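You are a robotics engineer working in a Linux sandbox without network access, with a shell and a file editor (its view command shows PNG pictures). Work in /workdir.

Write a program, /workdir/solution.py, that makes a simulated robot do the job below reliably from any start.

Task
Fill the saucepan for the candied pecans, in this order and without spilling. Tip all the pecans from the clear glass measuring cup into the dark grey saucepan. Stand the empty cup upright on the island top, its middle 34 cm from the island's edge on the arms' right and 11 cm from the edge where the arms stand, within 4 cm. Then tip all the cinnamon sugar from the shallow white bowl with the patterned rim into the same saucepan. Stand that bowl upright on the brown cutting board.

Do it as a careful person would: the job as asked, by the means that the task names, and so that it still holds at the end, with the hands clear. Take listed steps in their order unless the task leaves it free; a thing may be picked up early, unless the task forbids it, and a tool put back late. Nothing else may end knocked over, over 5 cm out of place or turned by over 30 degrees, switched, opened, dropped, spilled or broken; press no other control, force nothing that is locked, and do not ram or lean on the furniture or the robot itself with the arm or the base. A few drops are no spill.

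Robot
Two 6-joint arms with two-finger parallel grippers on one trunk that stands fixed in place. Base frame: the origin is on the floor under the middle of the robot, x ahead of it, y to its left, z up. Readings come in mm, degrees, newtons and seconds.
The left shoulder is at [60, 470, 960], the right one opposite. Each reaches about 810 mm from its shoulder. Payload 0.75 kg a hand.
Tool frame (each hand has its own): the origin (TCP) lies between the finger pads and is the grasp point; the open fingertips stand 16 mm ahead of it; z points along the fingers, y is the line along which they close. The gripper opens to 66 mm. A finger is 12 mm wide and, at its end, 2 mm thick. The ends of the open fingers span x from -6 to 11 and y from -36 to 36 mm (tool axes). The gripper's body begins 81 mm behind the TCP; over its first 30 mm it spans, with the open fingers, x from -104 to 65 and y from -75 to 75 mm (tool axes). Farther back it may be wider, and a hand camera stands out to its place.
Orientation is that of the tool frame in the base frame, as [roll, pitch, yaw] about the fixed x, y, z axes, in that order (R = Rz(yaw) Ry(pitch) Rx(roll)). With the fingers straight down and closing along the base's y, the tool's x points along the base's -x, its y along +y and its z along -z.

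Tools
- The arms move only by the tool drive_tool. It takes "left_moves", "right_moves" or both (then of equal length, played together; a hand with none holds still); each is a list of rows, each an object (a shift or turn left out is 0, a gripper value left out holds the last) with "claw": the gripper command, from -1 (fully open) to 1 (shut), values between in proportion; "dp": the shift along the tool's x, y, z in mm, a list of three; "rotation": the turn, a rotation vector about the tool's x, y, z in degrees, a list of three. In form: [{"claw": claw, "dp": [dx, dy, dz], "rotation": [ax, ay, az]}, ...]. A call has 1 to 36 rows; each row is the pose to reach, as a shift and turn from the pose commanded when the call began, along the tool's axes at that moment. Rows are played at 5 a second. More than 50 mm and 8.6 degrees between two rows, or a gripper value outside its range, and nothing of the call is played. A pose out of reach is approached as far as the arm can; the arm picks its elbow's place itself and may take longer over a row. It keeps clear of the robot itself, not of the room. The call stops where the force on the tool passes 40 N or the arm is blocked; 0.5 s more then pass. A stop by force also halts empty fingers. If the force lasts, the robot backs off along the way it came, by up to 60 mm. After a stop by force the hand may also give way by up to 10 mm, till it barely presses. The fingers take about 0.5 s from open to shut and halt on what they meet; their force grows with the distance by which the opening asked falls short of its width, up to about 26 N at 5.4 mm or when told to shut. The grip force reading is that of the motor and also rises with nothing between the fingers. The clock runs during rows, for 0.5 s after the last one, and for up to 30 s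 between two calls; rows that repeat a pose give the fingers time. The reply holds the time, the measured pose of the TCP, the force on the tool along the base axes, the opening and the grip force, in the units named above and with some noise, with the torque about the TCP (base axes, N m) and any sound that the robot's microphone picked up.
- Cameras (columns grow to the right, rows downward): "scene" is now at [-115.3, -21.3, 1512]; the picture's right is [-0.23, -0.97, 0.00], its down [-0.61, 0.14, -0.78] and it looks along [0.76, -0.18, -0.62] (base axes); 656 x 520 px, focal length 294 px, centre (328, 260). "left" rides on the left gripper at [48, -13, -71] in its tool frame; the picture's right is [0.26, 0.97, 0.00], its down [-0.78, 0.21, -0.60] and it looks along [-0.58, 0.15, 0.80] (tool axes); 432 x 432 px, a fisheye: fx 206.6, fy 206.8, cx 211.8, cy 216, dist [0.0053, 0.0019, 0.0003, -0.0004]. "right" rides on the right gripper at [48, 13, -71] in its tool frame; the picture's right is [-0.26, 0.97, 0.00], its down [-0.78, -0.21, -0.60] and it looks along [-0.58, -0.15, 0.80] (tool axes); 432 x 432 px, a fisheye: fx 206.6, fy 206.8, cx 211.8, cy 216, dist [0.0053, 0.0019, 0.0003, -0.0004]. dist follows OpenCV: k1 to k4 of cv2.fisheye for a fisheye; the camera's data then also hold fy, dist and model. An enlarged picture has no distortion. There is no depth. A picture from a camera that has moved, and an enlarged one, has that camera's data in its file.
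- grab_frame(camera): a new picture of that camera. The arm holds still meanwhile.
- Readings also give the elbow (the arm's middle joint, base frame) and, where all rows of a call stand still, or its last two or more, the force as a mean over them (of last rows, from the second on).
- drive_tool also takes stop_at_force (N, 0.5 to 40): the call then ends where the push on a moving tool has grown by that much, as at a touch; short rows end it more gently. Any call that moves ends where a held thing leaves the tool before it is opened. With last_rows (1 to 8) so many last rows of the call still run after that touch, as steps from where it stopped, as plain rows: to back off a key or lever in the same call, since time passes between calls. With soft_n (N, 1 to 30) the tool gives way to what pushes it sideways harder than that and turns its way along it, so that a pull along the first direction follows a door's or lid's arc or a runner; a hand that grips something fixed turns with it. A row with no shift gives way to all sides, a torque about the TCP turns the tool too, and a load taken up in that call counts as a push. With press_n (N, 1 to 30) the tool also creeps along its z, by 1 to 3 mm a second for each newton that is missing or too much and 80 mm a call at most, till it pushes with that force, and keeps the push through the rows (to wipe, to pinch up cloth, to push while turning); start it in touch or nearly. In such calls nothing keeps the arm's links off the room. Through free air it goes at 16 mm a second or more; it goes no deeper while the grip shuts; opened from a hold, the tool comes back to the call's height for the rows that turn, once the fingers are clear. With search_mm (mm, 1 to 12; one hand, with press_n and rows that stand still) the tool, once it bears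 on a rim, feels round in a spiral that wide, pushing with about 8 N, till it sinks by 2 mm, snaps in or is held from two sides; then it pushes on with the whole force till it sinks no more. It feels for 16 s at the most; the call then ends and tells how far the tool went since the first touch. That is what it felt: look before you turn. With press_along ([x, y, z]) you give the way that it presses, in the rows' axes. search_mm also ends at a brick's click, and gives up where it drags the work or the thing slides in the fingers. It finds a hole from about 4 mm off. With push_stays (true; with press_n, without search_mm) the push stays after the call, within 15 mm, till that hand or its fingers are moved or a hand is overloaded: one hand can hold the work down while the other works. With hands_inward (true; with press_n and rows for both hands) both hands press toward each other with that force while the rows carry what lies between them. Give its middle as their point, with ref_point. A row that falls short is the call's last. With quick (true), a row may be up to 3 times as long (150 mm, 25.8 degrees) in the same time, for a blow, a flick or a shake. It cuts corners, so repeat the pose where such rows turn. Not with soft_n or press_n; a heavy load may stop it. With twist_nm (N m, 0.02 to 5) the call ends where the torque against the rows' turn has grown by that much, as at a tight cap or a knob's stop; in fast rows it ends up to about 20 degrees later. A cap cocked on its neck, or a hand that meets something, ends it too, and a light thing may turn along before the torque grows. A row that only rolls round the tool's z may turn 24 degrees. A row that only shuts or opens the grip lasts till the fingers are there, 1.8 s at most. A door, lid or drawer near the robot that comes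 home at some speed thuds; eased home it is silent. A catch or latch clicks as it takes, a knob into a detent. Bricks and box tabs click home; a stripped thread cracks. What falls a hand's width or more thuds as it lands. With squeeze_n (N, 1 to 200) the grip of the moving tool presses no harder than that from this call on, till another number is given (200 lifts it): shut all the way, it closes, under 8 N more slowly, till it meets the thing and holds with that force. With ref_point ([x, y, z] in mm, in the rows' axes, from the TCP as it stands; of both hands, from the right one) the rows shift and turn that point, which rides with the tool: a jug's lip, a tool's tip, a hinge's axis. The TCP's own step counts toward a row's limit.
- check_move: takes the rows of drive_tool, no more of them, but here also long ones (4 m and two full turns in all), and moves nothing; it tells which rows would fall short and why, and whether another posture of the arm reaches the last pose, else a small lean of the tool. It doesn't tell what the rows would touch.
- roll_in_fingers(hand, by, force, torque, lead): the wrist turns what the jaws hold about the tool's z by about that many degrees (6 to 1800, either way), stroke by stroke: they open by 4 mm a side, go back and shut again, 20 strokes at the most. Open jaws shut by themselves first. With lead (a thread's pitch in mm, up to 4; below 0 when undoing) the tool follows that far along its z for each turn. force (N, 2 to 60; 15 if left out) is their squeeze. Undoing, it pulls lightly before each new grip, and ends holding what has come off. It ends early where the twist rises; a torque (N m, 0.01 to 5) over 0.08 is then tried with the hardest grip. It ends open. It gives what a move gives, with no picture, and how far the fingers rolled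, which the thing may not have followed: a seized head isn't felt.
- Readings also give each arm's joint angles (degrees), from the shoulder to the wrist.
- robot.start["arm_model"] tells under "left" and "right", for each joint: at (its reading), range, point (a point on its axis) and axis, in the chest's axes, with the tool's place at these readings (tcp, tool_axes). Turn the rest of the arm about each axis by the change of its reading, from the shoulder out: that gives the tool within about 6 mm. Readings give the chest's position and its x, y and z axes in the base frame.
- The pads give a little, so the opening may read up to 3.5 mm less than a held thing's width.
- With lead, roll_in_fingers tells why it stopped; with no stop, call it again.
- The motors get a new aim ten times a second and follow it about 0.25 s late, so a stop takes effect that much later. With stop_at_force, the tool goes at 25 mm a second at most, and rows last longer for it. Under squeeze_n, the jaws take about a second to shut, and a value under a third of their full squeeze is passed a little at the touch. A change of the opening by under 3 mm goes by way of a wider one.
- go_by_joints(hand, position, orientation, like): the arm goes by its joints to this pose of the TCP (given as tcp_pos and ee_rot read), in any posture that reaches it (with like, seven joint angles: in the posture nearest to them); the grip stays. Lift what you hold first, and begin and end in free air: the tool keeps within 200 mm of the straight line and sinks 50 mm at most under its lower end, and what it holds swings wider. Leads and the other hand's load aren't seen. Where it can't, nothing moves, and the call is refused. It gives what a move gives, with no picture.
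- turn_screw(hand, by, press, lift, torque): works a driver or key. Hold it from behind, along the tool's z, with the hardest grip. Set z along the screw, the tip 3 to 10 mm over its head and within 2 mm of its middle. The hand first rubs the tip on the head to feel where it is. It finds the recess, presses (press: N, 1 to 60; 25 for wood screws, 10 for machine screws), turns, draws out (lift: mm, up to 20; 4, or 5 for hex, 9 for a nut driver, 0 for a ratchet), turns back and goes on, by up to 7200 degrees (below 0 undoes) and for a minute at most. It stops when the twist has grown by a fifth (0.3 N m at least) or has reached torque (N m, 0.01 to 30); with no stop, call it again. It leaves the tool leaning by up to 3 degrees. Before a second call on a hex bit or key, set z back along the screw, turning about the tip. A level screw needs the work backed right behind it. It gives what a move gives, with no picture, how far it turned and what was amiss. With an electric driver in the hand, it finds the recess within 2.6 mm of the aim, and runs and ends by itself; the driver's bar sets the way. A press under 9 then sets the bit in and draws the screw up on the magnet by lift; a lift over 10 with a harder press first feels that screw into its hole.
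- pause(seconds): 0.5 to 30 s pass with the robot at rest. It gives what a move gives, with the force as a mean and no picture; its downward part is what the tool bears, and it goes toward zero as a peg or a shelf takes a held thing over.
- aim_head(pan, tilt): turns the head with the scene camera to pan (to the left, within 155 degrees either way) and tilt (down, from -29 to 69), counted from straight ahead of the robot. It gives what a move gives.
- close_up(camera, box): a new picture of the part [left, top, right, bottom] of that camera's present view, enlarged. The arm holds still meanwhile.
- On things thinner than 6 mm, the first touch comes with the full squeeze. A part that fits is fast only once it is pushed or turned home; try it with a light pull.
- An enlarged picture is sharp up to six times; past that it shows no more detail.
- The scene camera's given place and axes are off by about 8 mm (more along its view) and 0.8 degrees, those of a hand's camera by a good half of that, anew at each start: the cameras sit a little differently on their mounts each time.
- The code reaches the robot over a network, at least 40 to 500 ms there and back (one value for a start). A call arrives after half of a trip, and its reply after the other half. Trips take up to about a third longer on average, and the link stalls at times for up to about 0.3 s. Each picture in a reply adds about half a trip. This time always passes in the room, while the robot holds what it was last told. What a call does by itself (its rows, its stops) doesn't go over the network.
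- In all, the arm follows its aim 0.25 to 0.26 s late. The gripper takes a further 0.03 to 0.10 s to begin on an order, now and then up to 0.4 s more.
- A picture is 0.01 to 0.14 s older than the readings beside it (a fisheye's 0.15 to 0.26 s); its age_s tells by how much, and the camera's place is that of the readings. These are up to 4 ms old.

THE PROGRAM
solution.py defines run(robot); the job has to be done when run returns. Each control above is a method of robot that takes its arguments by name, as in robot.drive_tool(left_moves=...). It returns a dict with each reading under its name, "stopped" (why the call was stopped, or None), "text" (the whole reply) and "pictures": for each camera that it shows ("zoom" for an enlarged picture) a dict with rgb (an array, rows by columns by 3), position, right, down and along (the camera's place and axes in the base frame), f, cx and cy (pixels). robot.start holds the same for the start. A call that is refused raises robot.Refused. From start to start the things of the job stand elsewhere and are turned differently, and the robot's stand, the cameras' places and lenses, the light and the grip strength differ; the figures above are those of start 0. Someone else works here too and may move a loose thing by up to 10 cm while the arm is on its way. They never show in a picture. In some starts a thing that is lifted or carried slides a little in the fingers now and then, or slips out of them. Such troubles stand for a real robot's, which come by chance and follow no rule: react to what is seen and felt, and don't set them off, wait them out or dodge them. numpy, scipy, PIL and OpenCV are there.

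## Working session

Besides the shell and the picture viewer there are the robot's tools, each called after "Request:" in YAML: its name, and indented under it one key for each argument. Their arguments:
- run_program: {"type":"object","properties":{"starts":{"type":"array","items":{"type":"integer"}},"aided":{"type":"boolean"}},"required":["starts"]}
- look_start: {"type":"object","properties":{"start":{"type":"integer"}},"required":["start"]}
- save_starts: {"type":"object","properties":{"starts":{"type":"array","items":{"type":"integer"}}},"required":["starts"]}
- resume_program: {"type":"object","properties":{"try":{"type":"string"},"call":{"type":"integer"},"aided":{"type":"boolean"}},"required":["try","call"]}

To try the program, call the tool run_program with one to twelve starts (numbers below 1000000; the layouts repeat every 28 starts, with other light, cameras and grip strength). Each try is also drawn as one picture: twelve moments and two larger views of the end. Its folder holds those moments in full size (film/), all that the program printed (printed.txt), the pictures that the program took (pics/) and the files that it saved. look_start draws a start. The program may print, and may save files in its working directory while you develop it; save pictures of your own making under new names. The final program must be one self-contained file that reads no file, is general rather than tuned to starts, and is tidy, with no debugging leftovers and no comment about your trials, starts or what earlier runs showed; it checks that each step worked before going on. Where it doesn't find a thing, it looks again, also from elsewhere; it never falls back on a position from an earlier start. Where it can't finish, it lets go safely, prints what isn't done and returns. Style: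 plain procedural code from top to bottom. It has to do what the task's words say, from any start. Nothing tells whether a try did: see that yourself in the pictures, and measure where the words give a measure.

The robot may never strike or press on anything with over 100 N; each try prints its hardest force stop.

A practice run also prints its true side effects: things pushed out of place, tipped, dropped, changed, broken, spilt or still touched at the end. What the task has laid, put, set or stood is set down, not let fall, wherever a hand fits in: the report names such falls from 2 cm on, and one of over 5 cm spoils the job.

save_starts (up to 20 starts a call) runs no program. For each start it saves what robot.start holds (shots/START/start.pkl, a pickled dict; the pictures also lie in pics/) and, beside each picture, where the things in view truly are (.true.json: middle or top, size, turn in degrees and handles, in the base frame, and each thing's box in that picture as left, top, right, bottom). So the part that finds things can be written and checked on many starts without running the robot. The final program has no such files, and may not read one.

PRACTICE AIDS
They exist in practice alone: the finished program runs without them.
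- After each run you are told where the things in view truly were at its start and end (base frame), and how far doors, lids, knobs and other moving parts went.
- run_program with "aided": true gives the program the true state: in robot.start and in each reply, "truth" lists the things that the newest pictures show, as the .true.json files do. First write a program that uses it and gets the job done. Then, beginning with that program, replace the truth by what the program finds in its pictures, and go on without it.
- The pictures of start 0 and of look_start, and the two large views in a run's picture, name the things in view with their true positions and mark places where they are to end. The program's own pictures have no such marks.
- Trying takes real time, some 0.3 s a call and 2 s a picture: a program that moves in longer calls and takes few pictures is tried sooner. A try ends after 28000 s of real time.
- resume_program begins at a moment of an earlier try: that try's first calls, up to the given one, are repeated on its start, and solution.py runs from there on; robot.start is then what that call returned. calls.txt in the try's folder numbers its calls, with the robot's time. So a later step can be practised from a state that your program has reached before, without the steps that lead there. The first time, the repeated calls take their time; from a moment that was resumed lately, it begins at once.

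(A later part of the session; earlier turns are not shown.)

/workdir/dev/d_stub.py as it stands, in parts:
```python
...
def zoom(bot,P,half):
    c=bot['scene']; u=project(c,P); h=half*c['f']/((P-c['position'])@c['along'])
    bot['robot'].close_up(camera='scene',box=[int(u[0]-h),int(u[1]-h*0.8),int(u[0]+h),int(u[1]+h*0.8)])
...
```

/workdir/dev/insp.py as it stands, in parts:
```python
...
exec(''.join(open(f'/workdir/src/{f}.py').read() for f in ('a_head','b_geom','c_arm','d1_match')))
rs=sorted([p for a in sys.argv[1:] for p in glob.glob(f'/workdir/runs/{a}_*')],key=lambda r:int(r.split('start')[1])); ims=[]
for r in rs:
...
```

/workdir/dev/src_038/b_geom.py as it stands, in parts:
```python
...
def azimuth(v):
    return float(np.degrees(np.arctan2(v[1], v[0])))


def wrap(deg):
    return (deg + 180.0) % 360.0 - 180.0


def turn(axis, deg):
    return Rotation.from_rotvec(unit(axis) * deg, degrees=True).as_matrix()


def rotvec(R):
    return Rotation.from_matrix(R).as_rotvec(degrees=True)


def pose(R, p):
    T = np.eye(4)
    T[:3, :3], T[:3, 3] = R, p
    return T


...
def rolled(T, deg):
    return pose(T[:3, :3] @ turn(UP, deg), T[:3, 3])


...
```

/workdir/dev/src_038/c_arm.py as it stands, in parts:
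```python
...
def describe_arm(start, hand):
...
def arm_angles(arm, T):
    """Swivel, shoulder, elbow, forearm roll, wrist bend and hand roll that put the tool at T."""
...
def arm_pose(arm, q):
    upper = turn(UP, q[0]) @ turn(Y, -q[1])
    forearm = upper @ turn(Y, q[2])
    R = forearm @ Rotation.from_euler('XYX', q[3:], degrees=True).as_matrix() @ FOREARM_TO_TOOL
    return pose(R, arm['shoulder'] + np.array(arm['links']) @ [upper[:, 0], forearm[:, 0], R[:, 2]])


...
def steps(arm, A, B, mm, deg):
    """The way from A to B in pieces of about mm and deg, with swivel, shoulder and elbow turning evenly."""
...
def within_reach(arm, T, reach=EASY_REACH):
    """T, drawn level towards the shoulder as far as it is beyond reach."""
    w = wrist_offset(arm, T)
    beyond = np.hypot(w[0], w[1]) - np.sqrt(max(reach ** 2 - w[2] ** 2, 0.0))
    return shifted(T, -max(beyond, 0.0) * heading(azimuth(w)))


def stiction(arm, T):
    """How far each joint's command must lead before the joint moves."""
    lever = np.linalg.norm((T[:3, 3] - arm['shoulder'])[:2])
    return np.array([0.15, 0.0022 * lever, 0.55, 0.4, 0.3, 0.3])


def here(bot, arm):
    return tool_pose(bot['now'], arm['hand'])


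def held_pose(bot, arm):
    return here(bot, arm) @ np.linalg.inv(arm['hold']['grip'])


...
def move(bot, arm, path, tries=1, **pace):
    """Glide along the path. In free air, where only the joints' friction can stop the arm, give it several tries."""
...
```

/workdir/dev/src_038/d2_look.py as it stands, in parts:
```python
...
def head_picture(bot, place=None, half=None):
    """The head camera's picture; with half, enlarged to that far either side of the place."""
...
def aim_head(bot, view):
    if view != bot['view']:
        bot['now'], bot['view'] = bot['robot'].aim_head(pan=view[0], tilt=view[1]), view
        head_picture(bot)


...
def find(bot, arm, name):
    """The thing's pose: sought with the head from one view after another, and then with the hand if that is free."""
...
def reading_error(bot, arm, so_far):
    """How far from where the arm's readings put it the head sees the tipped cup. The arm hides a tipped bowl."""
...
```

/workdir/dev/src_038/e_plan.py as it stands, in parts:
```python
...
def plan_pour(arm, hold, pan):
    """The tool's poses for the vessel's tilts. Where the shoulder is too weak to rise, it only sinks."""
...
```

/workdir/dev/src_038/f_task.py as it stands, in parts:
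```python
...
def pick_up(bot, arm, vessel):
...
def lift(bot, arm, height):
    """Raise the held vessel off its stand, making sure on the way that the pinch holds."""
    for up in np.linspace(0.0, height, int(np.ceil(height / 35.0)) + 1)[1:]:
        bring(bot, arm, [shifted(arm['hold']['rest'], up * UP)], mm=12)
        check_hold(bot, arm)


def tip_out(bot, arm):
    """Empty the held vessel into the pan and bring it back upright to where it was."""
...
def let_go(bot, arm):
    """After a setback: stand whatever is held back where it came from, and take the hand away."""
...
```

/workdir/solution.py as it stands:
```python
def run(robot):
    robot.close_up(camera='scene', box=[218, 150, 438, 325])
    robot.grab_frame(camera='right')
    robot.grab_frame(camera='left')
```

Request:
resume_program:
  try: "038_start203"
  call: 34
  aided: true

```text
start 203: the program ran to its end; ended at 60 s after 3 calls; force stops 0; side effects: measuring cup tipped; measuring cup is still touched; picture: runs/042_start203/film.png
truly, at the start (base frame, mm): glass measuring cup middle [484.0, -179.0, 961.0], turned -75.0 degrees; saucepan middle [548.0, 47.0, 988.0], turned 0.0 degrees; island top middle [940.0, 427.0, 898.0], turned 90.0 degrees; patterned bowl middle [607.0, 241.0, 946.0], turned -92.0 degrees
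truly, at the end (base frame, mm): glass measuring cup middle [455.0, 84.0, 1120.0], turned -163.0 degrees; saucepan middle [548.0, 47.0, 988.0], turned 0.0 degrees; island top middle [940.0, 427.0, 898.0], turned 90.0 degrees; patterned bowl middle [607.0, 241.0, 946.0], turned -92.0 degrees; cutting board middle [572.0, 106.0, 918.0], turned 89.0 degrees; sugar spoon middle [656.0, -235.0, 962.0], turned -88.0 degrees; small green bowl middle [656.0, -263.0, 949.0], turned 90.0 degrees; tasting spoon middle [814.0, 248.0, 972.0], turned -112.0 degrees; island top drawer middle [504.0, -120.0, 752.0], slid to 0.0 (shut 0.0, open 390.0); tasting spoon middle [816.0, 252.0, 971.0], turned -63.0 degrees; tasting spoon middle [807.0, 259.0, 971.0], turned 101.0 degrees; bottle cap middle [767.0, -262.0, 1044.0], turned 98.0 degrees; green mug middle [812.0, 240.0, 958.0], turned -84.0 degrees
truly, parts that move: island top drawer slides from 0 (shut) to 390 (open) mm: 0 at the start, 0 to 0 on the way, 0 at the end
```

```bash
cd /workdir; ls runs/039_start209/pics runs/04*/pics | grep png | tr '\n' ' '; python3 - <<'EOF'
import cv2,glob,numpy as np
rows=[]
for base,a,b in (('038_start209','039_start209','040_start209'),('038_start203','041_start203','042_start203')):
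    z0=[p for p in sorted(glob.glob(f'runs/{base}/pics/*zoom.png'))][5]
    ims=[cv2.imread(z0)]+[cv2.imread(sorted(glob.glob(f'runs/{r}/pics/*zoom.png'))[-1]) for r in (a,b)]
    rows.append(np.hstack([cv2.resize(i,(600,476)) for i in ims]))
cv2.imwrite('dev/m.png',np.vstack(rows))
EOF
```

```text
043_zoom.png 044_right.png 045_left.png 047_zoom.png 048_right.png 049_left.png 042_zoom.png 043_right.png 044_left.png 046_zoom.png 047_right.png 048_left.png 
```

View /workdir/dev/m.png

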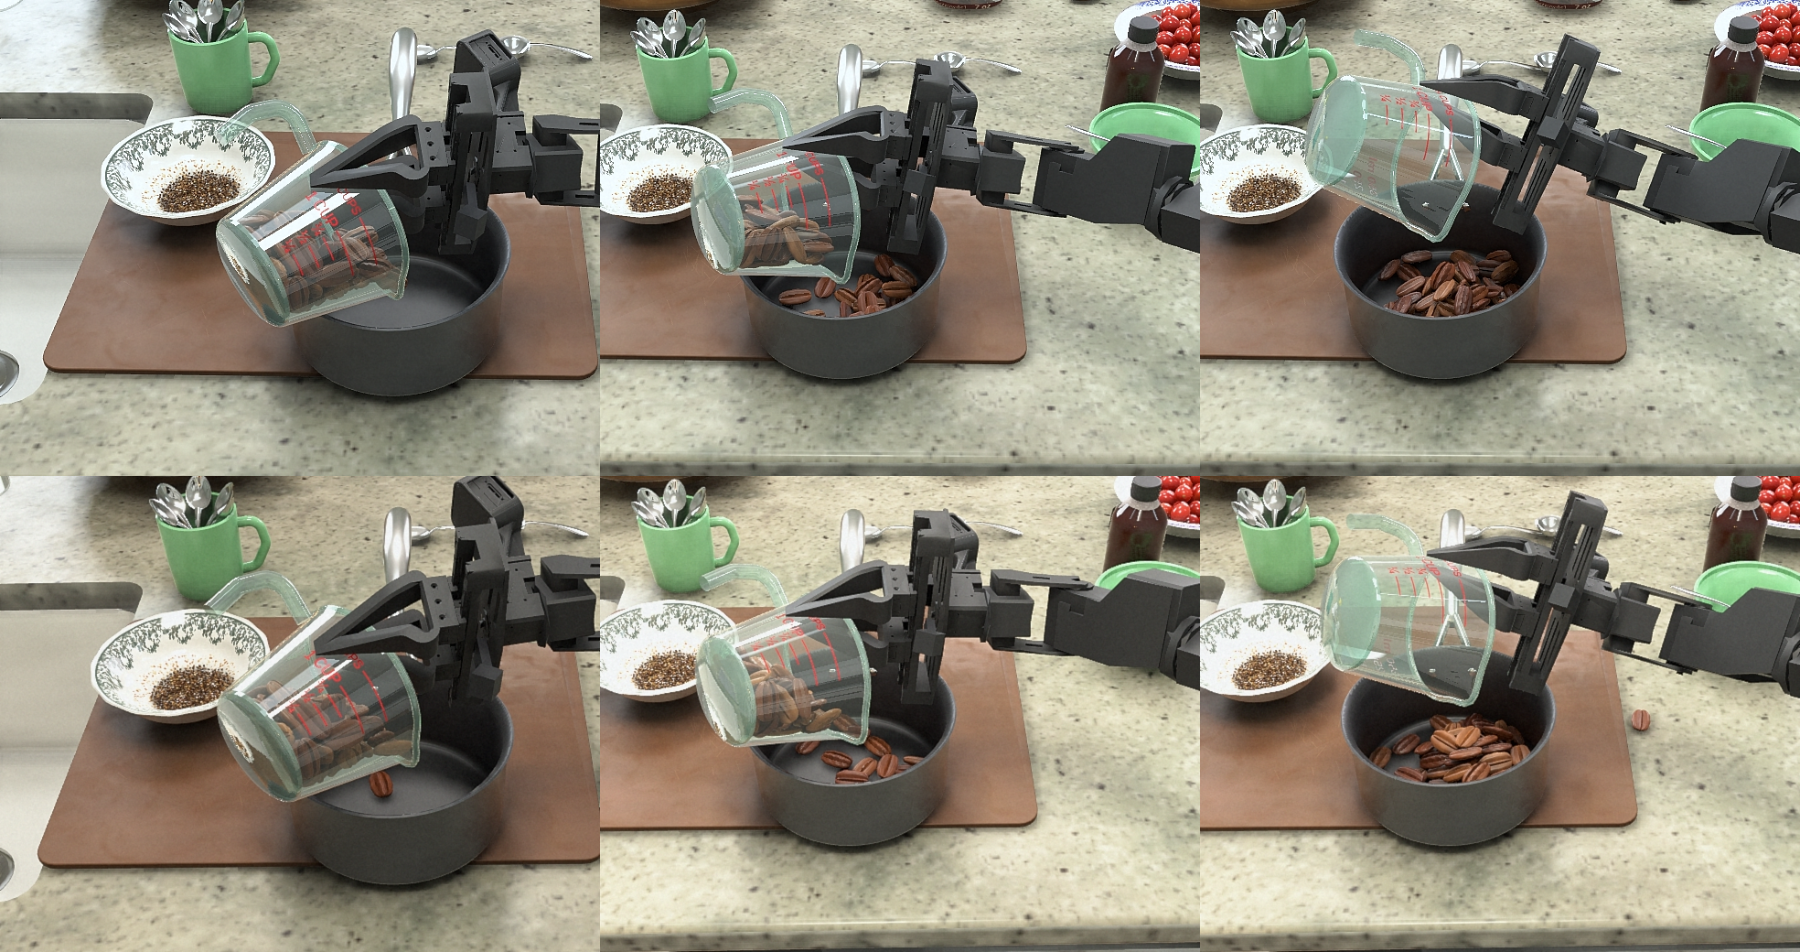

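```bash
cd /workdir; python3 - <<'EOF'
import cv2,glob,numpy as np
rows=[]
for base in ('038_start209','038_start200'):
    Z=sorted(glob.glob(f'runs/{base}/pics/*zoom.png'))[7:10]
    rows.append(np.hstack([cv2.resize(cv2.imread(z),(600,476)) for z in Z]))
F=sorted(glob.glob('runs/038_start209/film/*'))[4:7]
rows.append(np.hstack([cv2.resize(cv2.imread(f)[110:230,230:410],(600,400),interpolation=cv2.INTER_CUBIC) for f in F]))
cv2.imwrite('dev/m.png',np.vstack(rows)); print(F)
EOF
```

```text
['runs/038_start209/film/04_68s.png', 'runs/038_start209/film/05_90s.png', 'runs/038_start209/film/06_108s.png']
```

View /workdir/dev/m.png

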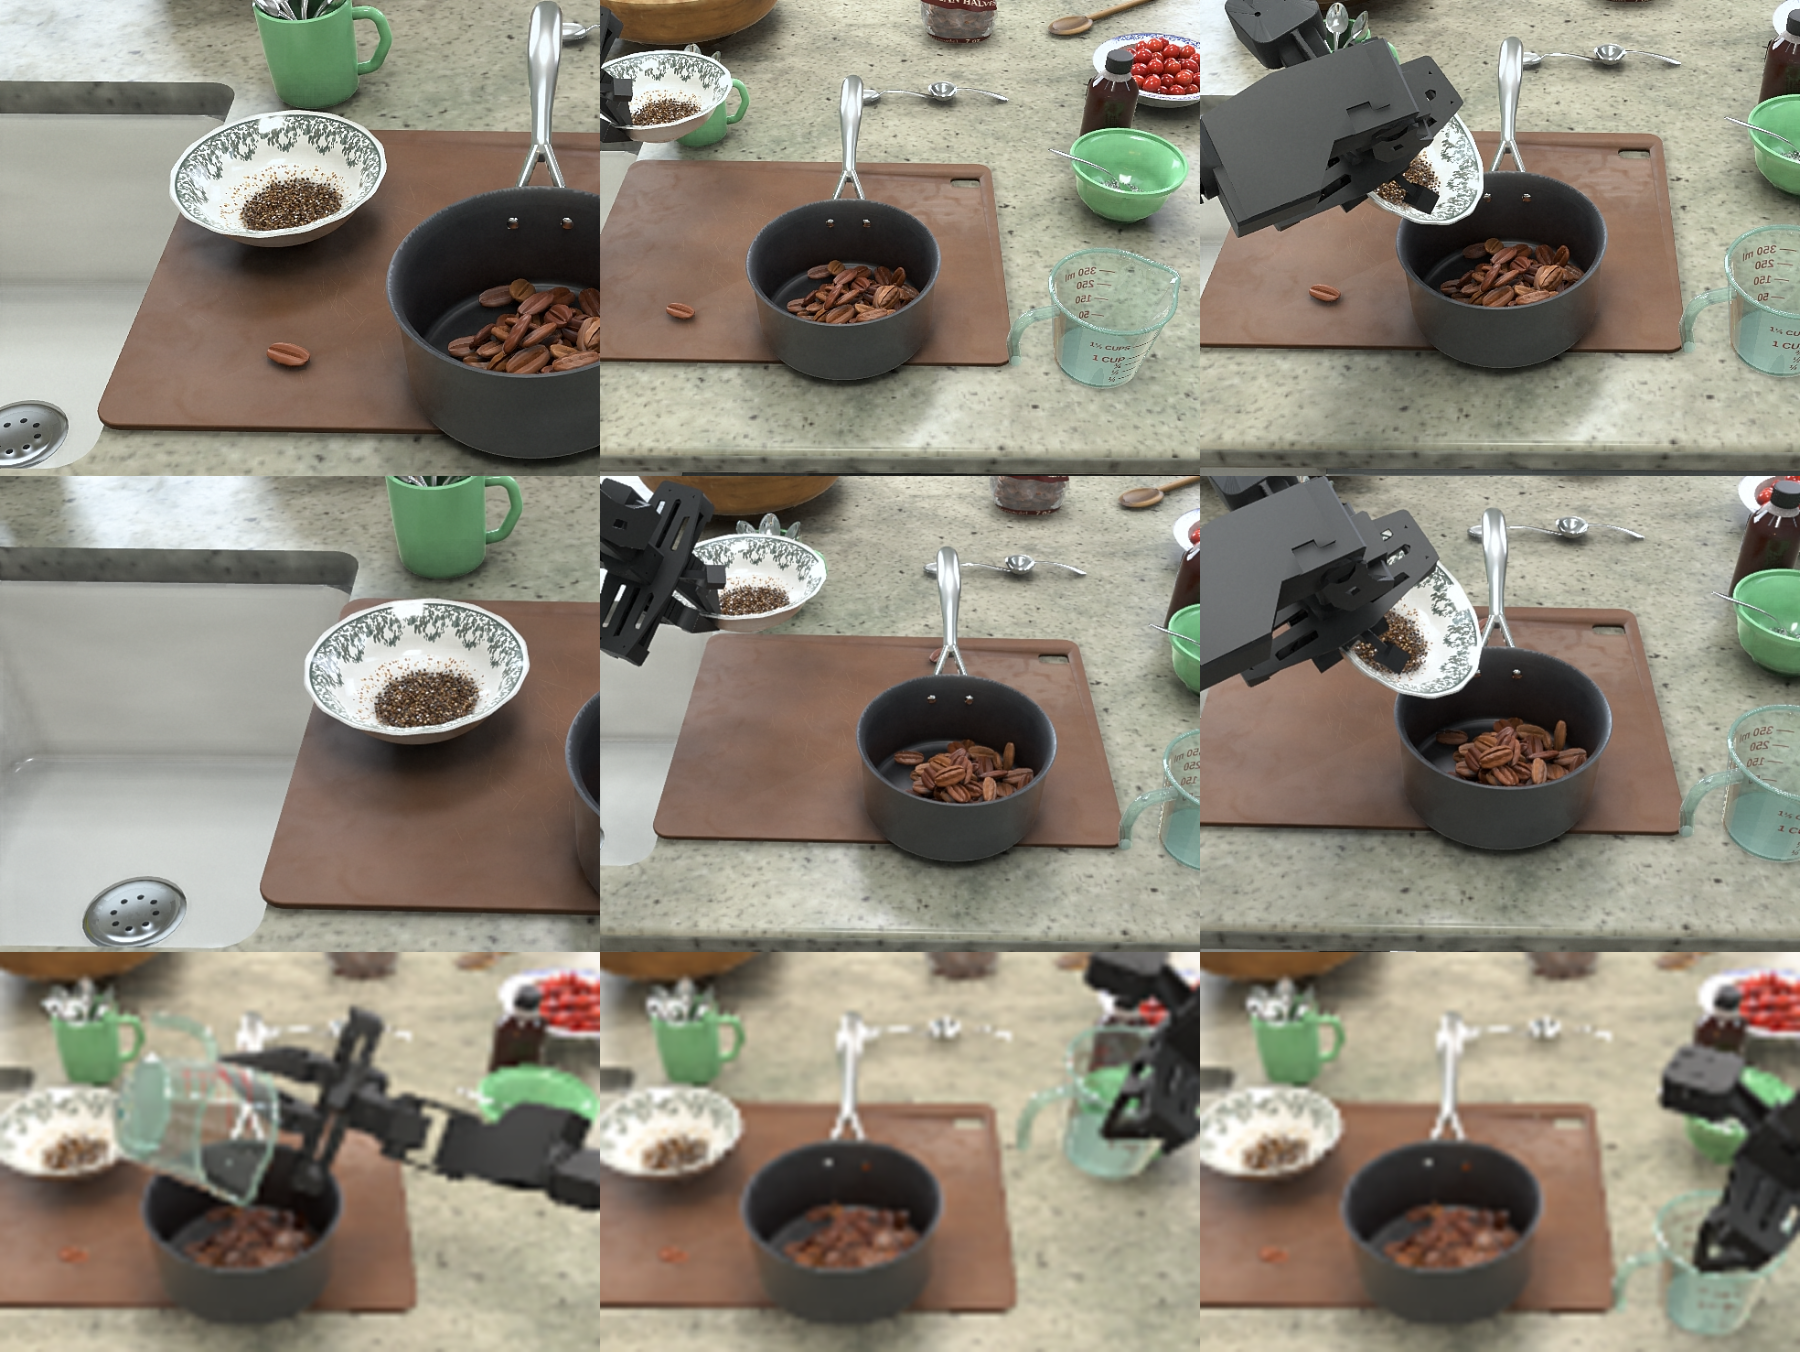

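```bash
cd /workdir/dev; python3 lg.py 036_start135 26 40 | cut -c1-200; cat > body_j.py <<'EOF'
AMP=@AMP@; ROWS=@ROWS@
aim_head(bot,HEAD_VIEWS[0])
tl=lambda V:round(np.degrees(np.arccos(V[2,2])))
error=reading_error(bot,arm,np.zeros(3))
plan=plan_pour(arm,hold,pan-error)
move(bot,arm,plan[2:4],tries=5,mm=10,deg=2)
way=[T for A,B in zip(plan[3:],plan[4:]) for T in steps(arm,A,B,60,4.0)]
for T in way:
    origin=here(bot,arm); q,w,aims=arm_angles(arm,origin),np.zeros(6),[]
    S=steps(arm,origin,T,1000,gap(origin,T)[1]/ROWS+1e-6)
    for i,U in enumerate(S):
        qb,q=q,arm_angles(arm,U); w=np.clip(0.6*w+wrap(q-qb)/0.2,-1,1)
        aims.append(rolled(arm_pose(arm,q+stiction(arm,U)*(arm['sag']+w)),AMP*(-1)**i*(i<len(S)-1)))
    rows=[]
    for A in aims:
        D=np.linalg.inv(arm['aim'])@A; rows.append({'dp':D[:3,3].tolist(),'rotation':rotvec(D[:3,:3]).tolist()})
    bot['now']=robot.drive_tool(right_moves=rows,quick=AMP>4); arm['aim']=aims[-1]; arm['goal']=T
    lag=wrap(arm_angles(arm,arm['aim'])-arm_angles(arm,here(bot,arm))); arm['sag']=np.clip(lag/stiction(arm,T)-w,-MOST_SAG,MOST_SAG)
    r=robot.close_up(camera='scene',box=[238,170,418,310]); t=[t for t in r['truth'] if 'cup' in t['name']]
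    print(tl(held_pose(bot,arm)),t and (t[0]['tilt'],t[0]['centre']),bot['now']['stopped'],bot['now']['time_s'],bot['now']['right_gripper_width'])
EOF
cat > seq.py <<'EOF'
"""seq.py RUN...: the zooms of a resumed run, side by side"""
import glob,sys,cv2,numpy as np
rows=[]
for r in sys.argv[1:]:
    Z=sorted(glob.glob(f'/workdir/runs/{r}*/pics/*zoom.png'))[1:]
    ims=[cv2.resize(cv2.imread(z)[60:480,60:560],(300,252),interpolation=cv2.INTER_AREA) for z in Z]
    while len(ims)%6: ims.append(0*ims[0])
    rows+=[np.hstack(ims[i:i+6]) for i in range(0,len(ims),6)]
cv2.imwrite('/workdir/dev/m.png',np.vstack(rows))
EOF
```

```text
26 t31 empty_into_pan>tip_out p[ 337   66 1134] sag[-1.9  1.6  0.2  4. ] F[-17 -17 -10] w7.0 V[ 354   97 1111] y-67 t60 z[1009 1212] PAN[548  47 988] y0   
27    pic right empty_into_pan>tip_out>measure_grip  [0.77 [ 389   74 1111] yaw116 tilt59] d21 y1 h2 t4 s-4
28    pic zoom empty_into_pan>tip_out>pan_has_moved  [0.35 [ 444   58 1006] yaw0 tilt0] [0.36 [ 444   58 1006] yaw0 tilt0]
29    pic zoom empty_into_pan>tip_out>reading_error  [0.52 [ 395   72 1118] yaw121 tilt59]
30 t39 empty_into_pan>tip_out p[ 404   87 1117] sag[-0.3  1.4 -0.9  4. ] F[10  9  0] w7.0 V[ 414  117 1091] y-142 t92 z[ 994 1188]   
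31    pic zoom empty_into_pan>tip_out>reading_error  [0.46 [ 434   79 1074] yaw35 tilt93]
32 t47 empty_into_pan>tip_out p[ 432   77 1109] sag[-0.2  1.6  0.6  4.1] F[ 9  9 -3] w6.8 V[ 436  108 1085] y-159 t107 z[ 985 1185]   
33 t55 empty_into_pan>tip_out p[ 459   54 1136] sag[-0.2  1.6  0.6  4.1] F[ 0  2 -3] w6.8 V[ 460   88 1121] y-170 t124 z[1025 1217]   
34 t56 empty_into_pan>tip_out p[ 462   51 1142] sag[-0.2  1.6  0.6  4.1] F[ 8  9 -1] w6.8 V[ 462   85 1128] y-171 t126 z[1033 1224]   
35 t59 empty_into_pan>tip_out p[ 460   50 1142] sag[-0.7  1.4  0.1  3.2] F[-7 -6 -3] w6.8 V[ 461   85 1129] y-170 t126 z[1034 1225]   
36 t60 empty_into_pan>tip_out p[ 460   50 1143] sag[-0.7  1.4  0.1  3.2] F[-8 -6 -4] w6.8 V[ 461   85 1130] y-170 t127 z[1034 1225]   
37    pic zoom empty_into_pan>tip_out 
38 t63 empty_into_pan>tip_out p[ 338   14 1142] sag[-0.7  1.4  0.1  3.2] F[-7 -4 -4] w6.8 V[ 314   34 1129] y-130 t126 z[1033 1226]   
39 t65 empty_into_pan>tip_out p[ 333    9 1175] sag[-0.7  1.4  0.1  3.2] F[15 11 -7] w6.8 V[ 308   29 1161] y-130 t126 z[1065 1258]   
40 t70 empty_into_pan>tip_out p[ 254  -22 1130] sag[-0.7  1.4  0.1  3.2] F[ 5  3 -8] w6.8 V[ 268    8 1106] y-35 t37 z[1016 1196]   
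```

```bash
cd /workdir/dev; sed 's/@AMP@/4/; s/@ROWS@/9/' body_j.py > body.py; python3 res.py 036_start135 28 body.py; python3 -m py_compile ../solution.py
```

```text
(no output)
```

Request:
resume_program:
  try: "036_start135"
  call: 28
  aided: true

```text
start 135: the program ran to its end; ended at 71 s after 28 calls; force stops 0; side effects: measuring cup tipped; measuring cup is still touched; something was spilt; picture: runs/043_start135/film.png
truly, at the start (base frame, mm): glass measuring cup middle [484.0, -179.0, 961.0], turned -75.0 degrees; saucepan middle [548.0, 47.0, 988.0], turned 0.0 degrees; island top middle [940.0, 427.0, 898.0], turned 90.0 degrees; patterned bowl middle [491.0, 235.0, 946.0], turned -90.0 degrees
truly, at the end (base frame, mm): glass measuring cup middle [454.0, 83.0, 1122.0], turned -170.0 degrees; saucepan middle [548.0, 47.0, 988.0], turned 0.0 degrees; island top middle [940.0, 427.0, 898.0], turned 90.0 degrees; patterned bowl middle [491.0, 235.0, 946.0], turned -90.0 degrees; cutting board middle [572.0, 106.0, 918.0], turned 89.0 degrees; sugar spoon middle [656.0, -235.0, 962.0], turned -88.0 degrees; small green bowl middle [656.0, -263.0, 949.0], turned 90.0 degrees; island top drawer middle [504.0, -120.0, 752.0], slid to 0.0 (shut 0.0, open 390.0); tasting spoon middle [814.0, 248.0, 972.0], turned -112.0 degrees; tasting spoon middle [816.0, 252.0, 971.0], turned -63.0 degrees; tasting spoon middle [807.0, 259.0, 971.0], turned 101.0 degrees; bottle cap middle [767.0, -262.0, 1044.0], turned 98.0 degrees; green mug middle [812.0, 240.0, 958.0], turned -84.0 degrees
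truly, parts that move: island top drawer slides from 0 (shut) to 390 (open) mm: 0 at the start, 0 to 0 on the way, 0 at the end
95 (95, [410.0, 115.0, 1075.0]) None 42.1 7.0
98 (98, [416.0, 113.0, 1080.0]) None 44.7 7.0
101 (101, [420.0, 111.0, 1077.0]) None 47.3 6.8
103 (103, [423.0, 110.0, 1081.0]) None 50.0 6.8
106 (105, [430.0, 106.0, 1080.0]) None 52.5 7.0
109 (109, [433.0, 104.0, 1085.0]) None 55.1 6.8
113 (112, [437.0, 101.0, 1092.0]) None 57.7 6.8
115 (114, [441.0, 98.0, 1090.0]) None 60.3 6.8
118 (117, [446.0, 95.0, 1097.0]) None 62.9 6.8
121 (120, [449.0, 92.0, 1105.0]) None 65.6 6.8
125 (123, [451.0, 87.0, 1117.0]) None 68.2 6.8
128 (127, [454.0, 83.0, 1122.0]) None 70.8 6.8
```

```bash
cd /workdir/dev; sed 's/@AMP@/11/; s/@ROWS@/9/' body_j.py > body.py; python3 res.py 036_start135 28 body.py; python3 -m py_compile ../solution.py
```

```text
(no output)
```

Request:
resume_program:
  try: "036_start135"
  call: 28
  aided: true

```text
start 135: the program ran to its end; ended at 71 s after 28 calls; force stops 0; side effects: measuring cup tipped; measuring cup is still touched; picture: runs/044_start135/film.png
truly, at the start (base frame, mm): glass measuring cup middle [484.0, -179.0, 961.0], turned -75.0 degrees; saucepan middle [548.0, 47.0, 988.0], turned 0.0 degrees; island top middle [940.0, 427.0, 898.0], turned 90.0 degrees; patterned bowl middle [491.0, 235.0, 946.0], turned -90.0 degrees
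truly, at the end (base frame, mm): glass measuring cup middle [455.0, 82.0, 1124.0], turned -170.0 degrees; saucepan middle [548.0, 47.0, 988.0], turned 0.0 degrees; island top middle [940.0, 427.0, 898.0], turned 90.0 degrees; patterned bowl middle [491.0, 235.0, 946.0], turned -90.0 degrees; cutting board middle [572.0, 106.0, 918.0], turned 89.0 degrees; sugar spoon middle [656.0, -235.0, 962.0], turned -88.0 degrees; small green bowl middle [656.0, -263.0, 949.0], turned 90.0 degrees; island top drawer middle [504.0, -120.0, 752.0], slid to 0.0 (shut 0.0, open 390.0); tasting spoon middle [814.0, 248.0, 972.0], turned -112.0 degrees; tasting spoon middle [816.0, 252.0, 971.0], turned -63.0 degrees; bottle cap middle [767.0, -262.0, 1044.0], turned 98.0 degrees; tasting spoon middle [807.0, 259.0, 971.0], turned 101.0 degrees; green mug middle [812.0, 240.0, 958.0], turned -84.0 degrees
truly, parts that move: island top drawer slides from 0 (shut) to 390 (open) mm: 0 at the start, 0 to 0 on the way, 0 at the end
95 (95, [410.0, 115.0, 1076.0]) None 41.9 7.0
98 (98, [416.0, 112.0, 1080.0]) None 44.5 7.0
100 (100, [420.0, 111.0, 1078.0]) None 47.1 6.8
104 (103, [423.0, 109.0, 1083.0]) None 49.7 7.0
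106 (106, [430.0, 105.0, 1078.0]) None 52.5 6.8
109 (108, [432.0, 105.0, 1087.0]) None 55.2 6.8
112 (111, [438.0, 100.0, 1090.0]) None 57.8 6.8
115 (114, [442.0, 98.0, 1092.0]) None 60.4 6.8
118 (117, [446.0, 95.0, 1098.0]) None 63.0 6.8
121 (120, [448.0, 91.0, 1104.0]) None 65.6 6.8
125 (123, [452.0, 87.0, 1115.0]) None 68.2 6.8
128 (126, [455.0, 82.0, 1124.0]) None 71.0 6.8
```

```bash
cd /workdir/dev; python3 seq.py 043 044
```

```text
(no output)
```

View /workdir/dev/m.png

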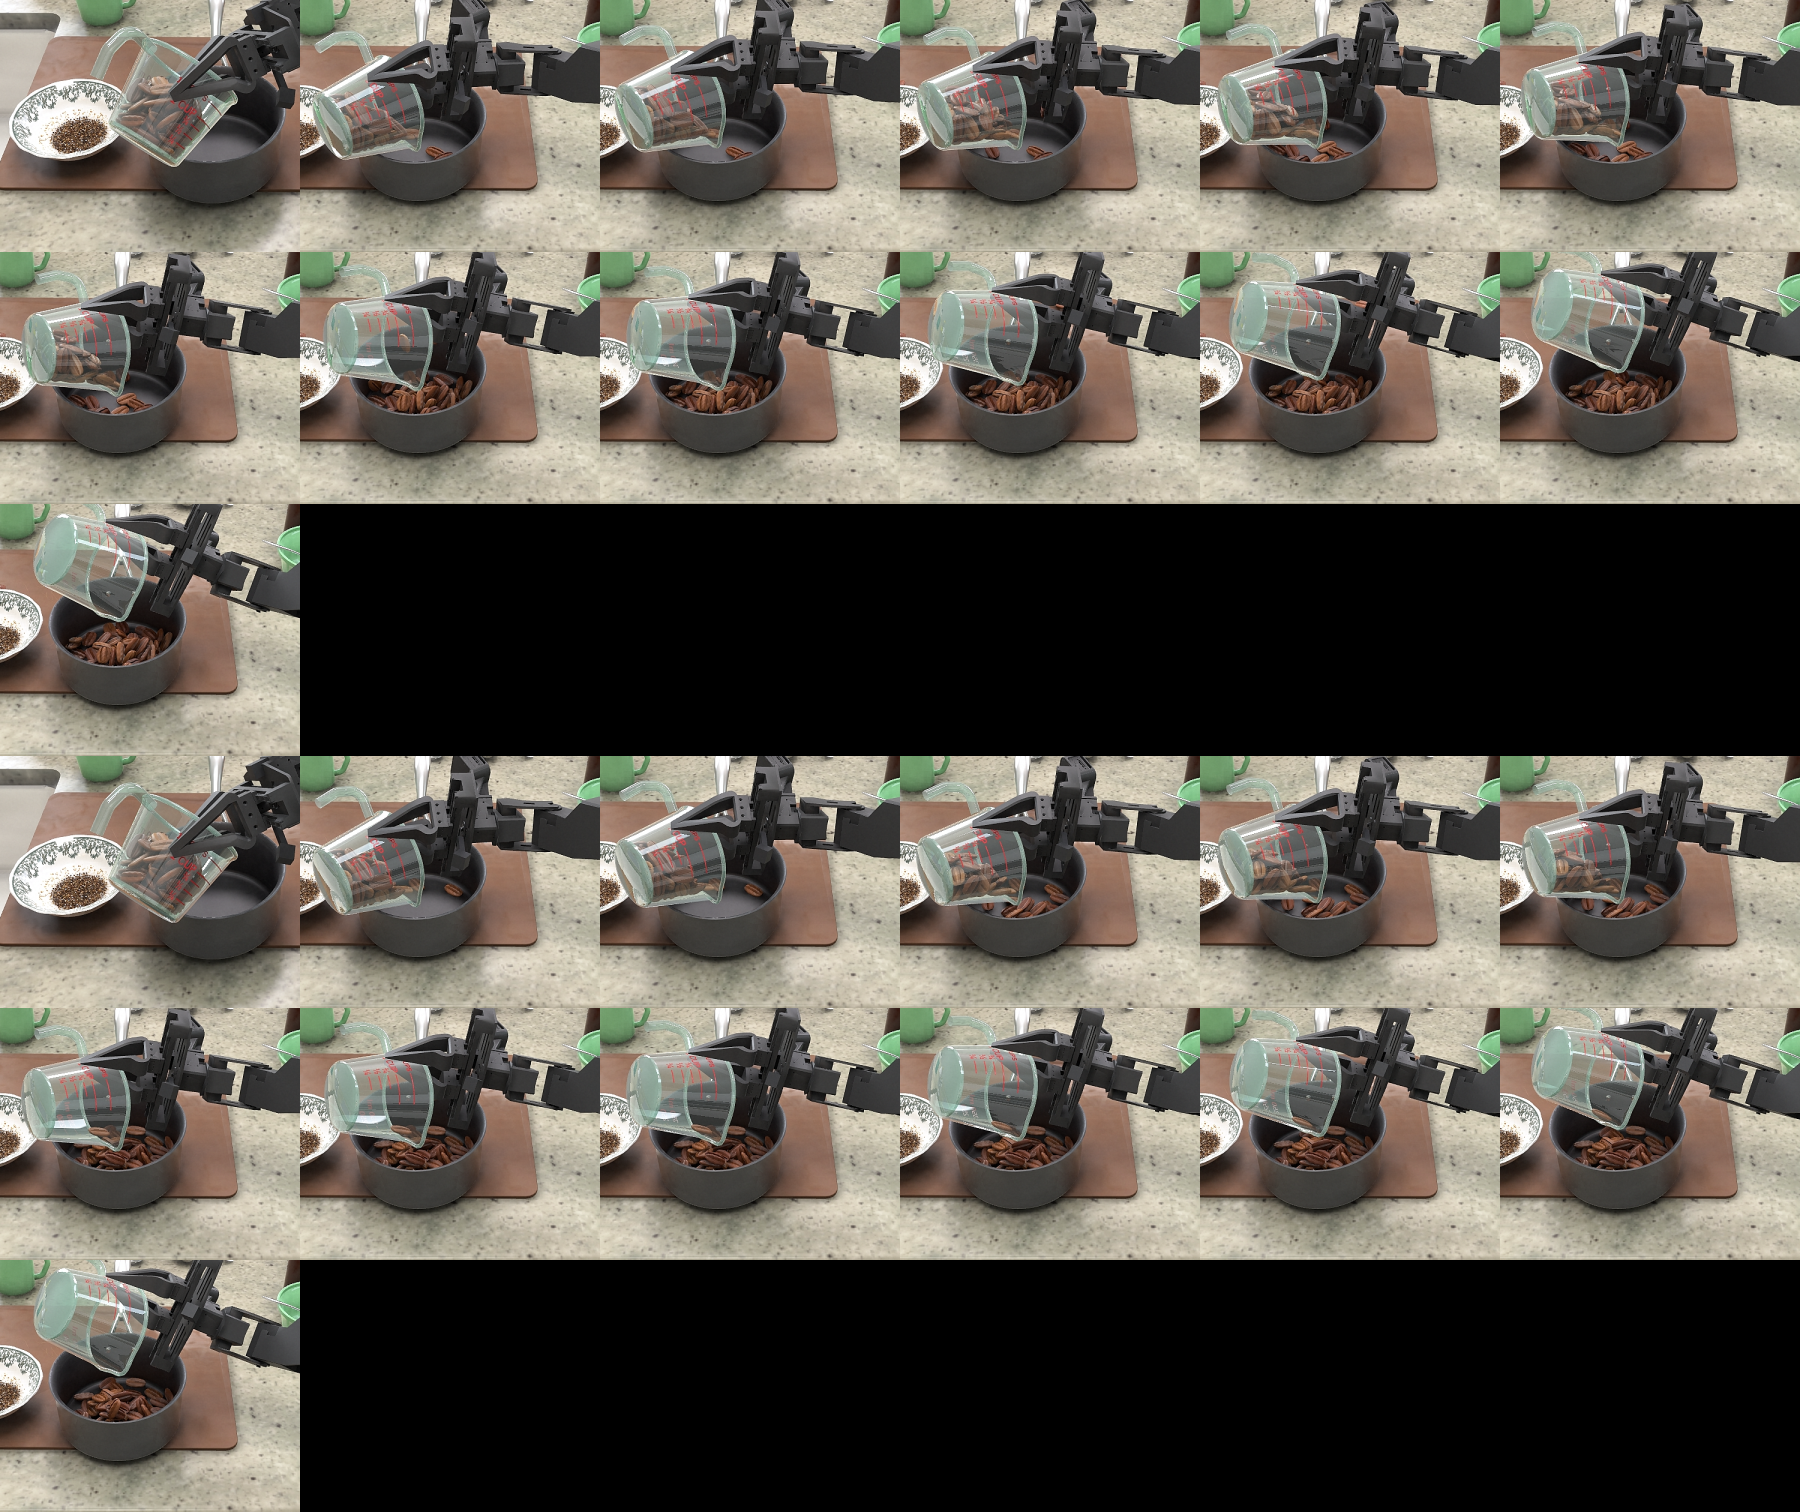

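```bash
cd /workdir/dev; python3 - <<'EOF'
import cv2,glob,numpy as np
Z=sorted(glob.glob('/workdir/runs/043*/pics/*zoom.png'))
ims=[cv2.imread(Z[i]) for i in (7,8,-1)]
f=cv2.imread(glob.glob('/workdir/runs/043*/film.png')[0])[600:]
top=np.hstack([cv2.resize(i,(600,476)) for i in ims])
cv2.imwrite('m.png',np.vstack([top,cv2.resize(f,(1800,562),interpolation=cv2.INTER_CUBIC)]))
EOF
```

```text
(no output)
```

View /workdir/dev/m.png

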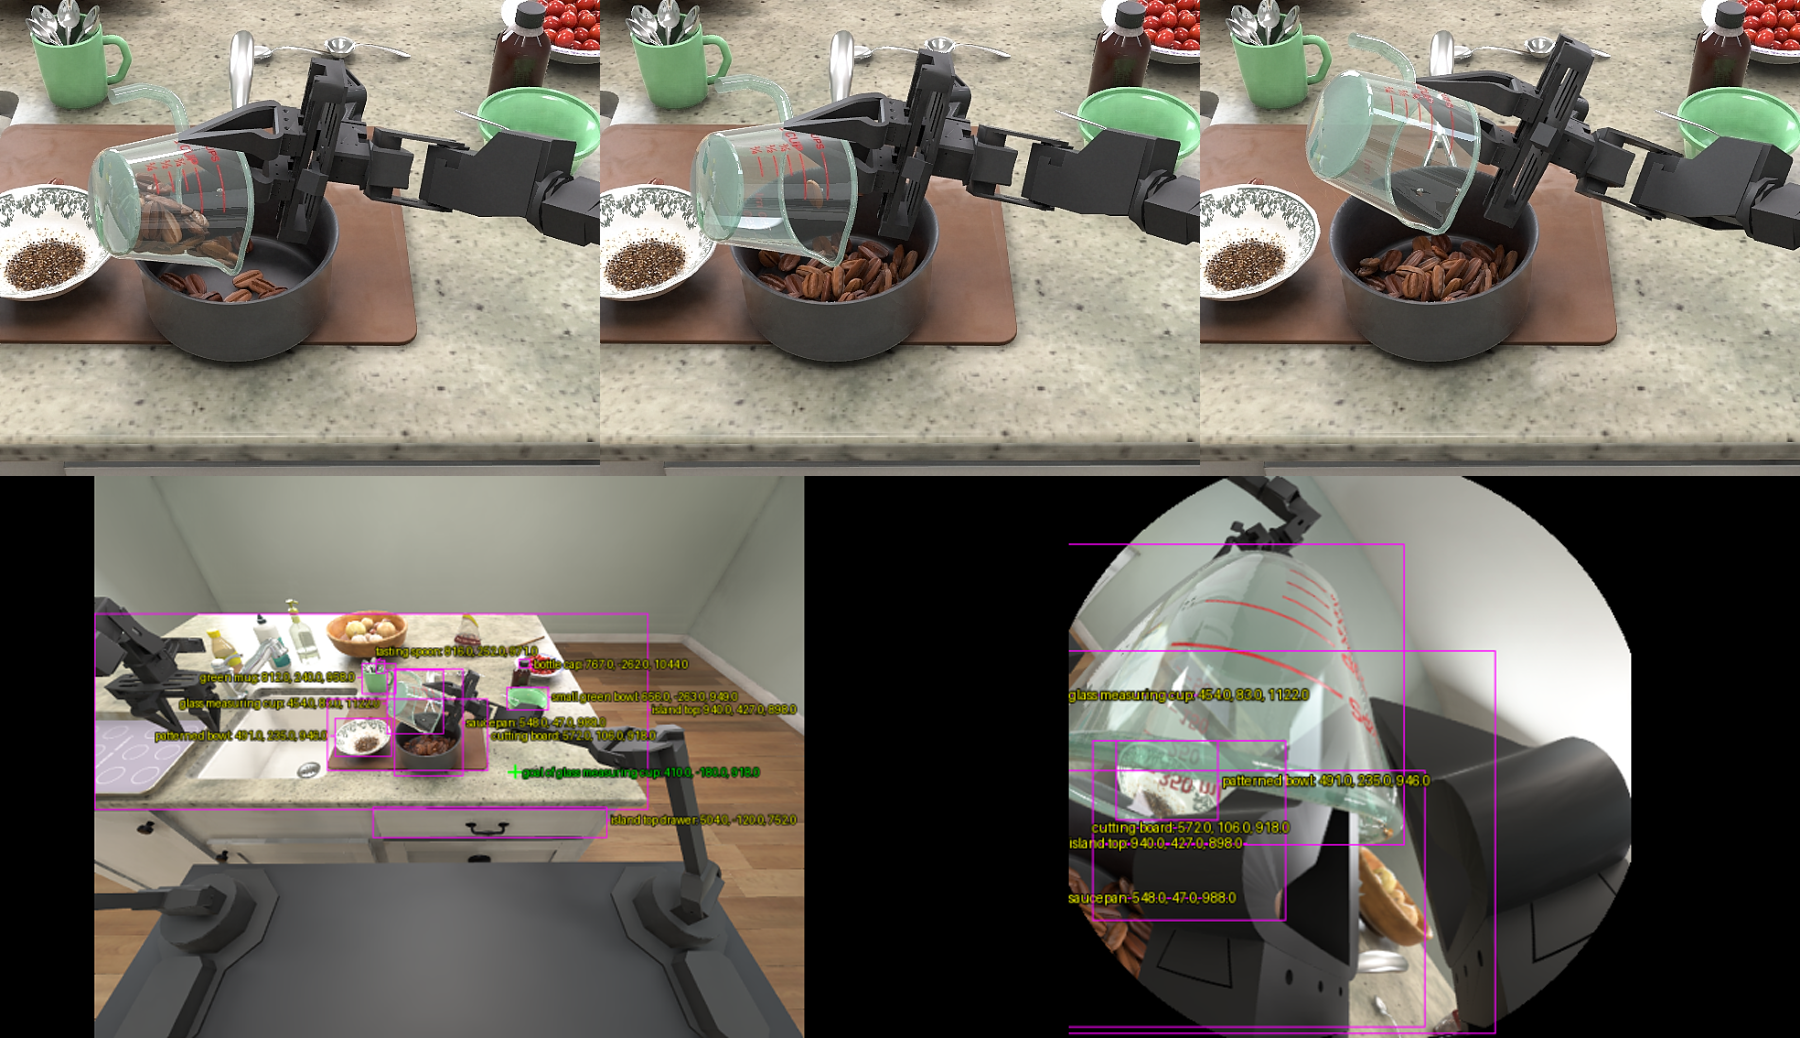

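```bash
cd /workdir/dev; python3 - <<'EOF'
import cv2,glob,numpy as np
Z=sorted(glob.glob('/workdir/runs/043*/pics/*zoom.png'))
ims=[cv2.resize(cv2.imread(Z[i])[100:420,0:480],(600,400),interpolation=cv2.INTER_CUBIC) for i in (2,3,4,5,6,8)]
cv2.imwrite('m.png',np.vstack([np.hstack(ims[:3]),np.hstack(ims[3:])]))
EOF
```

```text
(no output)
```

View /workdir/dev/m.png

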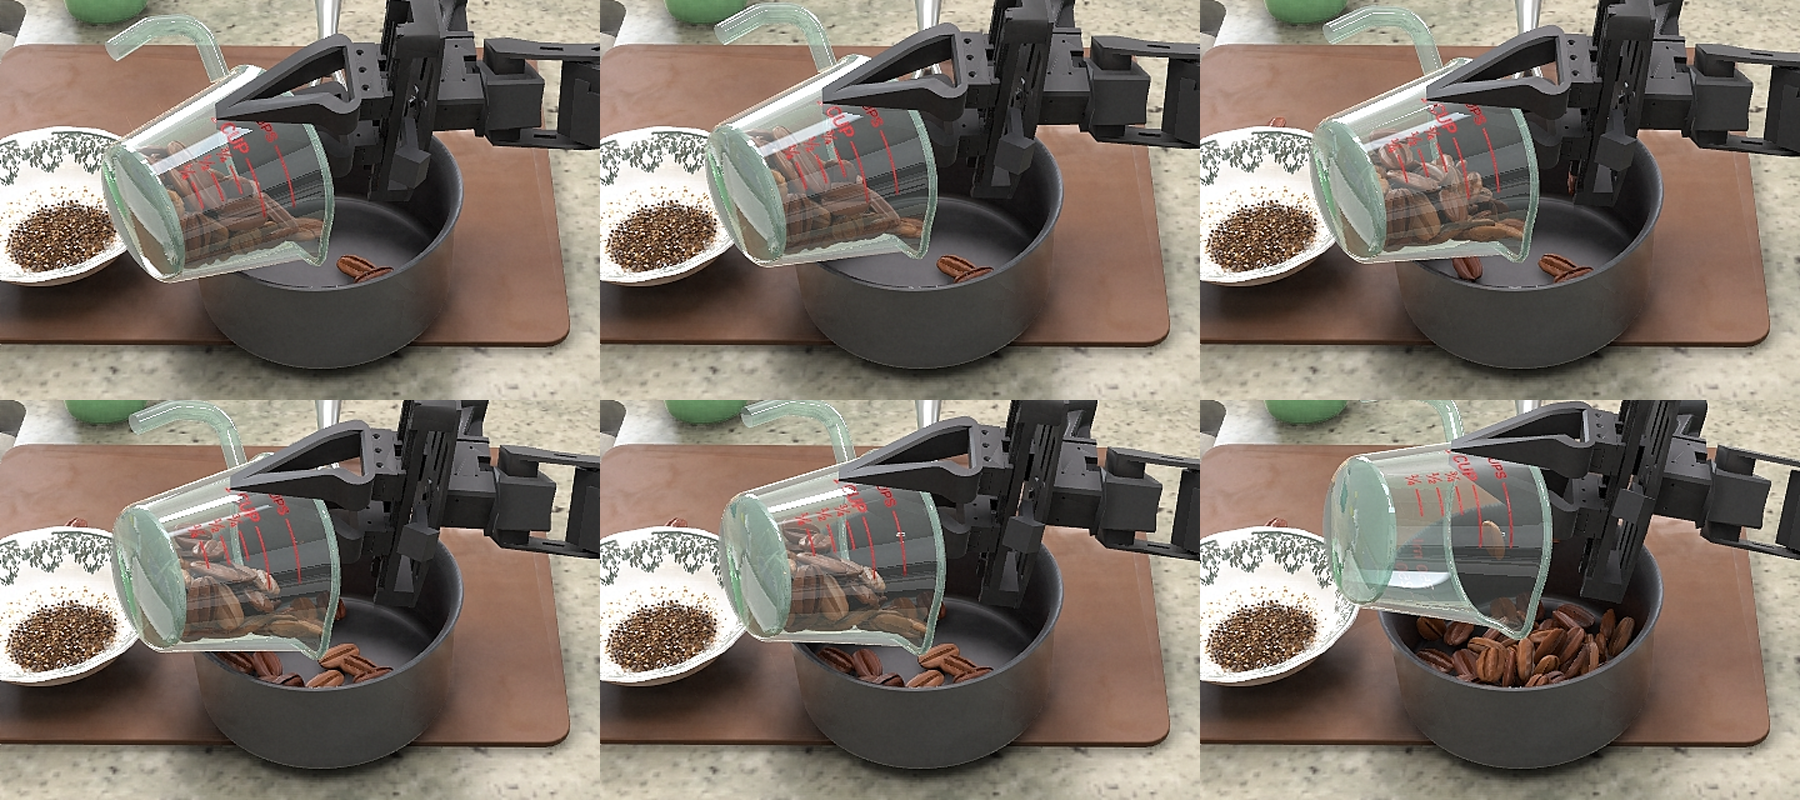

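```bash
cd /workdir/dev
cat > epi_pour.py <<'EOF'


def run(robot):
    bot = {'robot': robot, 'now': robot.start, 'view': None, 'offset': np.zeros(3)}
    arm, left = describe_arm(robot.start, 'right'), describe_arm(robot.start, 'left')
    for attempt in range(4):
        try:
            if attempt: let_go(bot, arm)
            bot['landmark'] = find(bot, arm, CUP['landmark'])
            pick_up(bot, arm, CUP)
            lift(bot, arm, PAN_RIM_Z + CLEARANCE + CUP['height'] - CUP['rim_z'] + 8.0)
            if not attempt or 'A' not in bot:
                pan = find(bot, arm, 'saucepan')[:3, 3]
                bot['A'] = head_picture(bot, pan - 85 * UP, 340.0)
            tip_out(bot, arm)
            break
        except Setback as s:
            print('Setback', s)
            if arm['pours']: break
    B = head_picture(bot, pan - 85 * UP, 340.0)
    cv2.imwrite('A.png', bot['A']['rgb'][..., ::-1]); cv2.imwrite('B.png', B['rgb'][..., ::-1])
    import pickle; pickle.dump((B, pan), open('B.pkl', 'wb'))
    p = pan + (130, 100, 159)
    R = turn(UP, azimuth(p - left['shoulder'])) @ turn(Y, 125.0) @ turn(UP, 155.0)
    T = within_reach(left, pose(R, p), 550.); e = Rotation.from_matrix(R).as_euler('xyz', degrees=True).tolist()
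    try:
        robot.go_by_joints(hand='left', position=T[:3, 3].tolist(), orientation=e)
        cv2.imwrite('L.png', robot.grab_frame(camera='left')['pictures']['left']['rgb'][..., ::-1])
    except robot.Refused as x: print(x)
EOF
cat > mkp.sh <<'EOF'
#!/bin/bash
cd /workdir; cat src/*.py dev/epi_pour.py | sed "s/'pace': 0.6/'pace': $1/" > solution.py; python3 -m py_compile solution.py
EOF
chmod +x mkp.sh; ./mkp.sh 4.0; grep -n "'pace'" ../solution.py
cat > stray.py <<'EOF'
"""stray.py NNN...: head view after the pour and the left hand's view from above, per try"""
import glob,sys,cv2,numpy as np
runs=sorted([r for a in sys.argv[1:] for r in glob.glob(f'/workdir/runs/{a}_*')],key=lambda r:(r.split('_')[0],int(r.split('start')[-1])))
tiles=[]
for r in runs:
    B=cv2.imread(r+'/B.png'); L=cv2.imread(r+'/L.png')
    if B is None: continue
    L=np.zeros((432,432,3),np.uint8) if L is None else L
    t=np.hstack([cv2.resize(B[90:450,40:616],(400,250),interpolation=cv2.INTER_AREA),cv2.resize(L[20:290,90:320],(213,250),interpolation=cv2.INTER_AREA)])
    cv2.putText(t,r.split('start')[-1],(5,20),0,0.6,(0,0,255),2); tiles.append(t)
while len(tiles)%3: tiles.append(0*tiles[0])
cv2.imwrite('/workdir/dev/m.png',np.vstack([np.hstack(tiles[i:i+3]) for i in range(0,len(tiles),3)]))
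EOF
```

```text
25:    'weight': 0.5, 'throw': 36.0, 'pace': 4.0,
35:    'weight': 0.3, 'throw': 10.0, 'pace': 1.5,
821:        move(bot, arm, plan[4:], tries=5, mm=10, deg=hold['vessel']['pace'])
```

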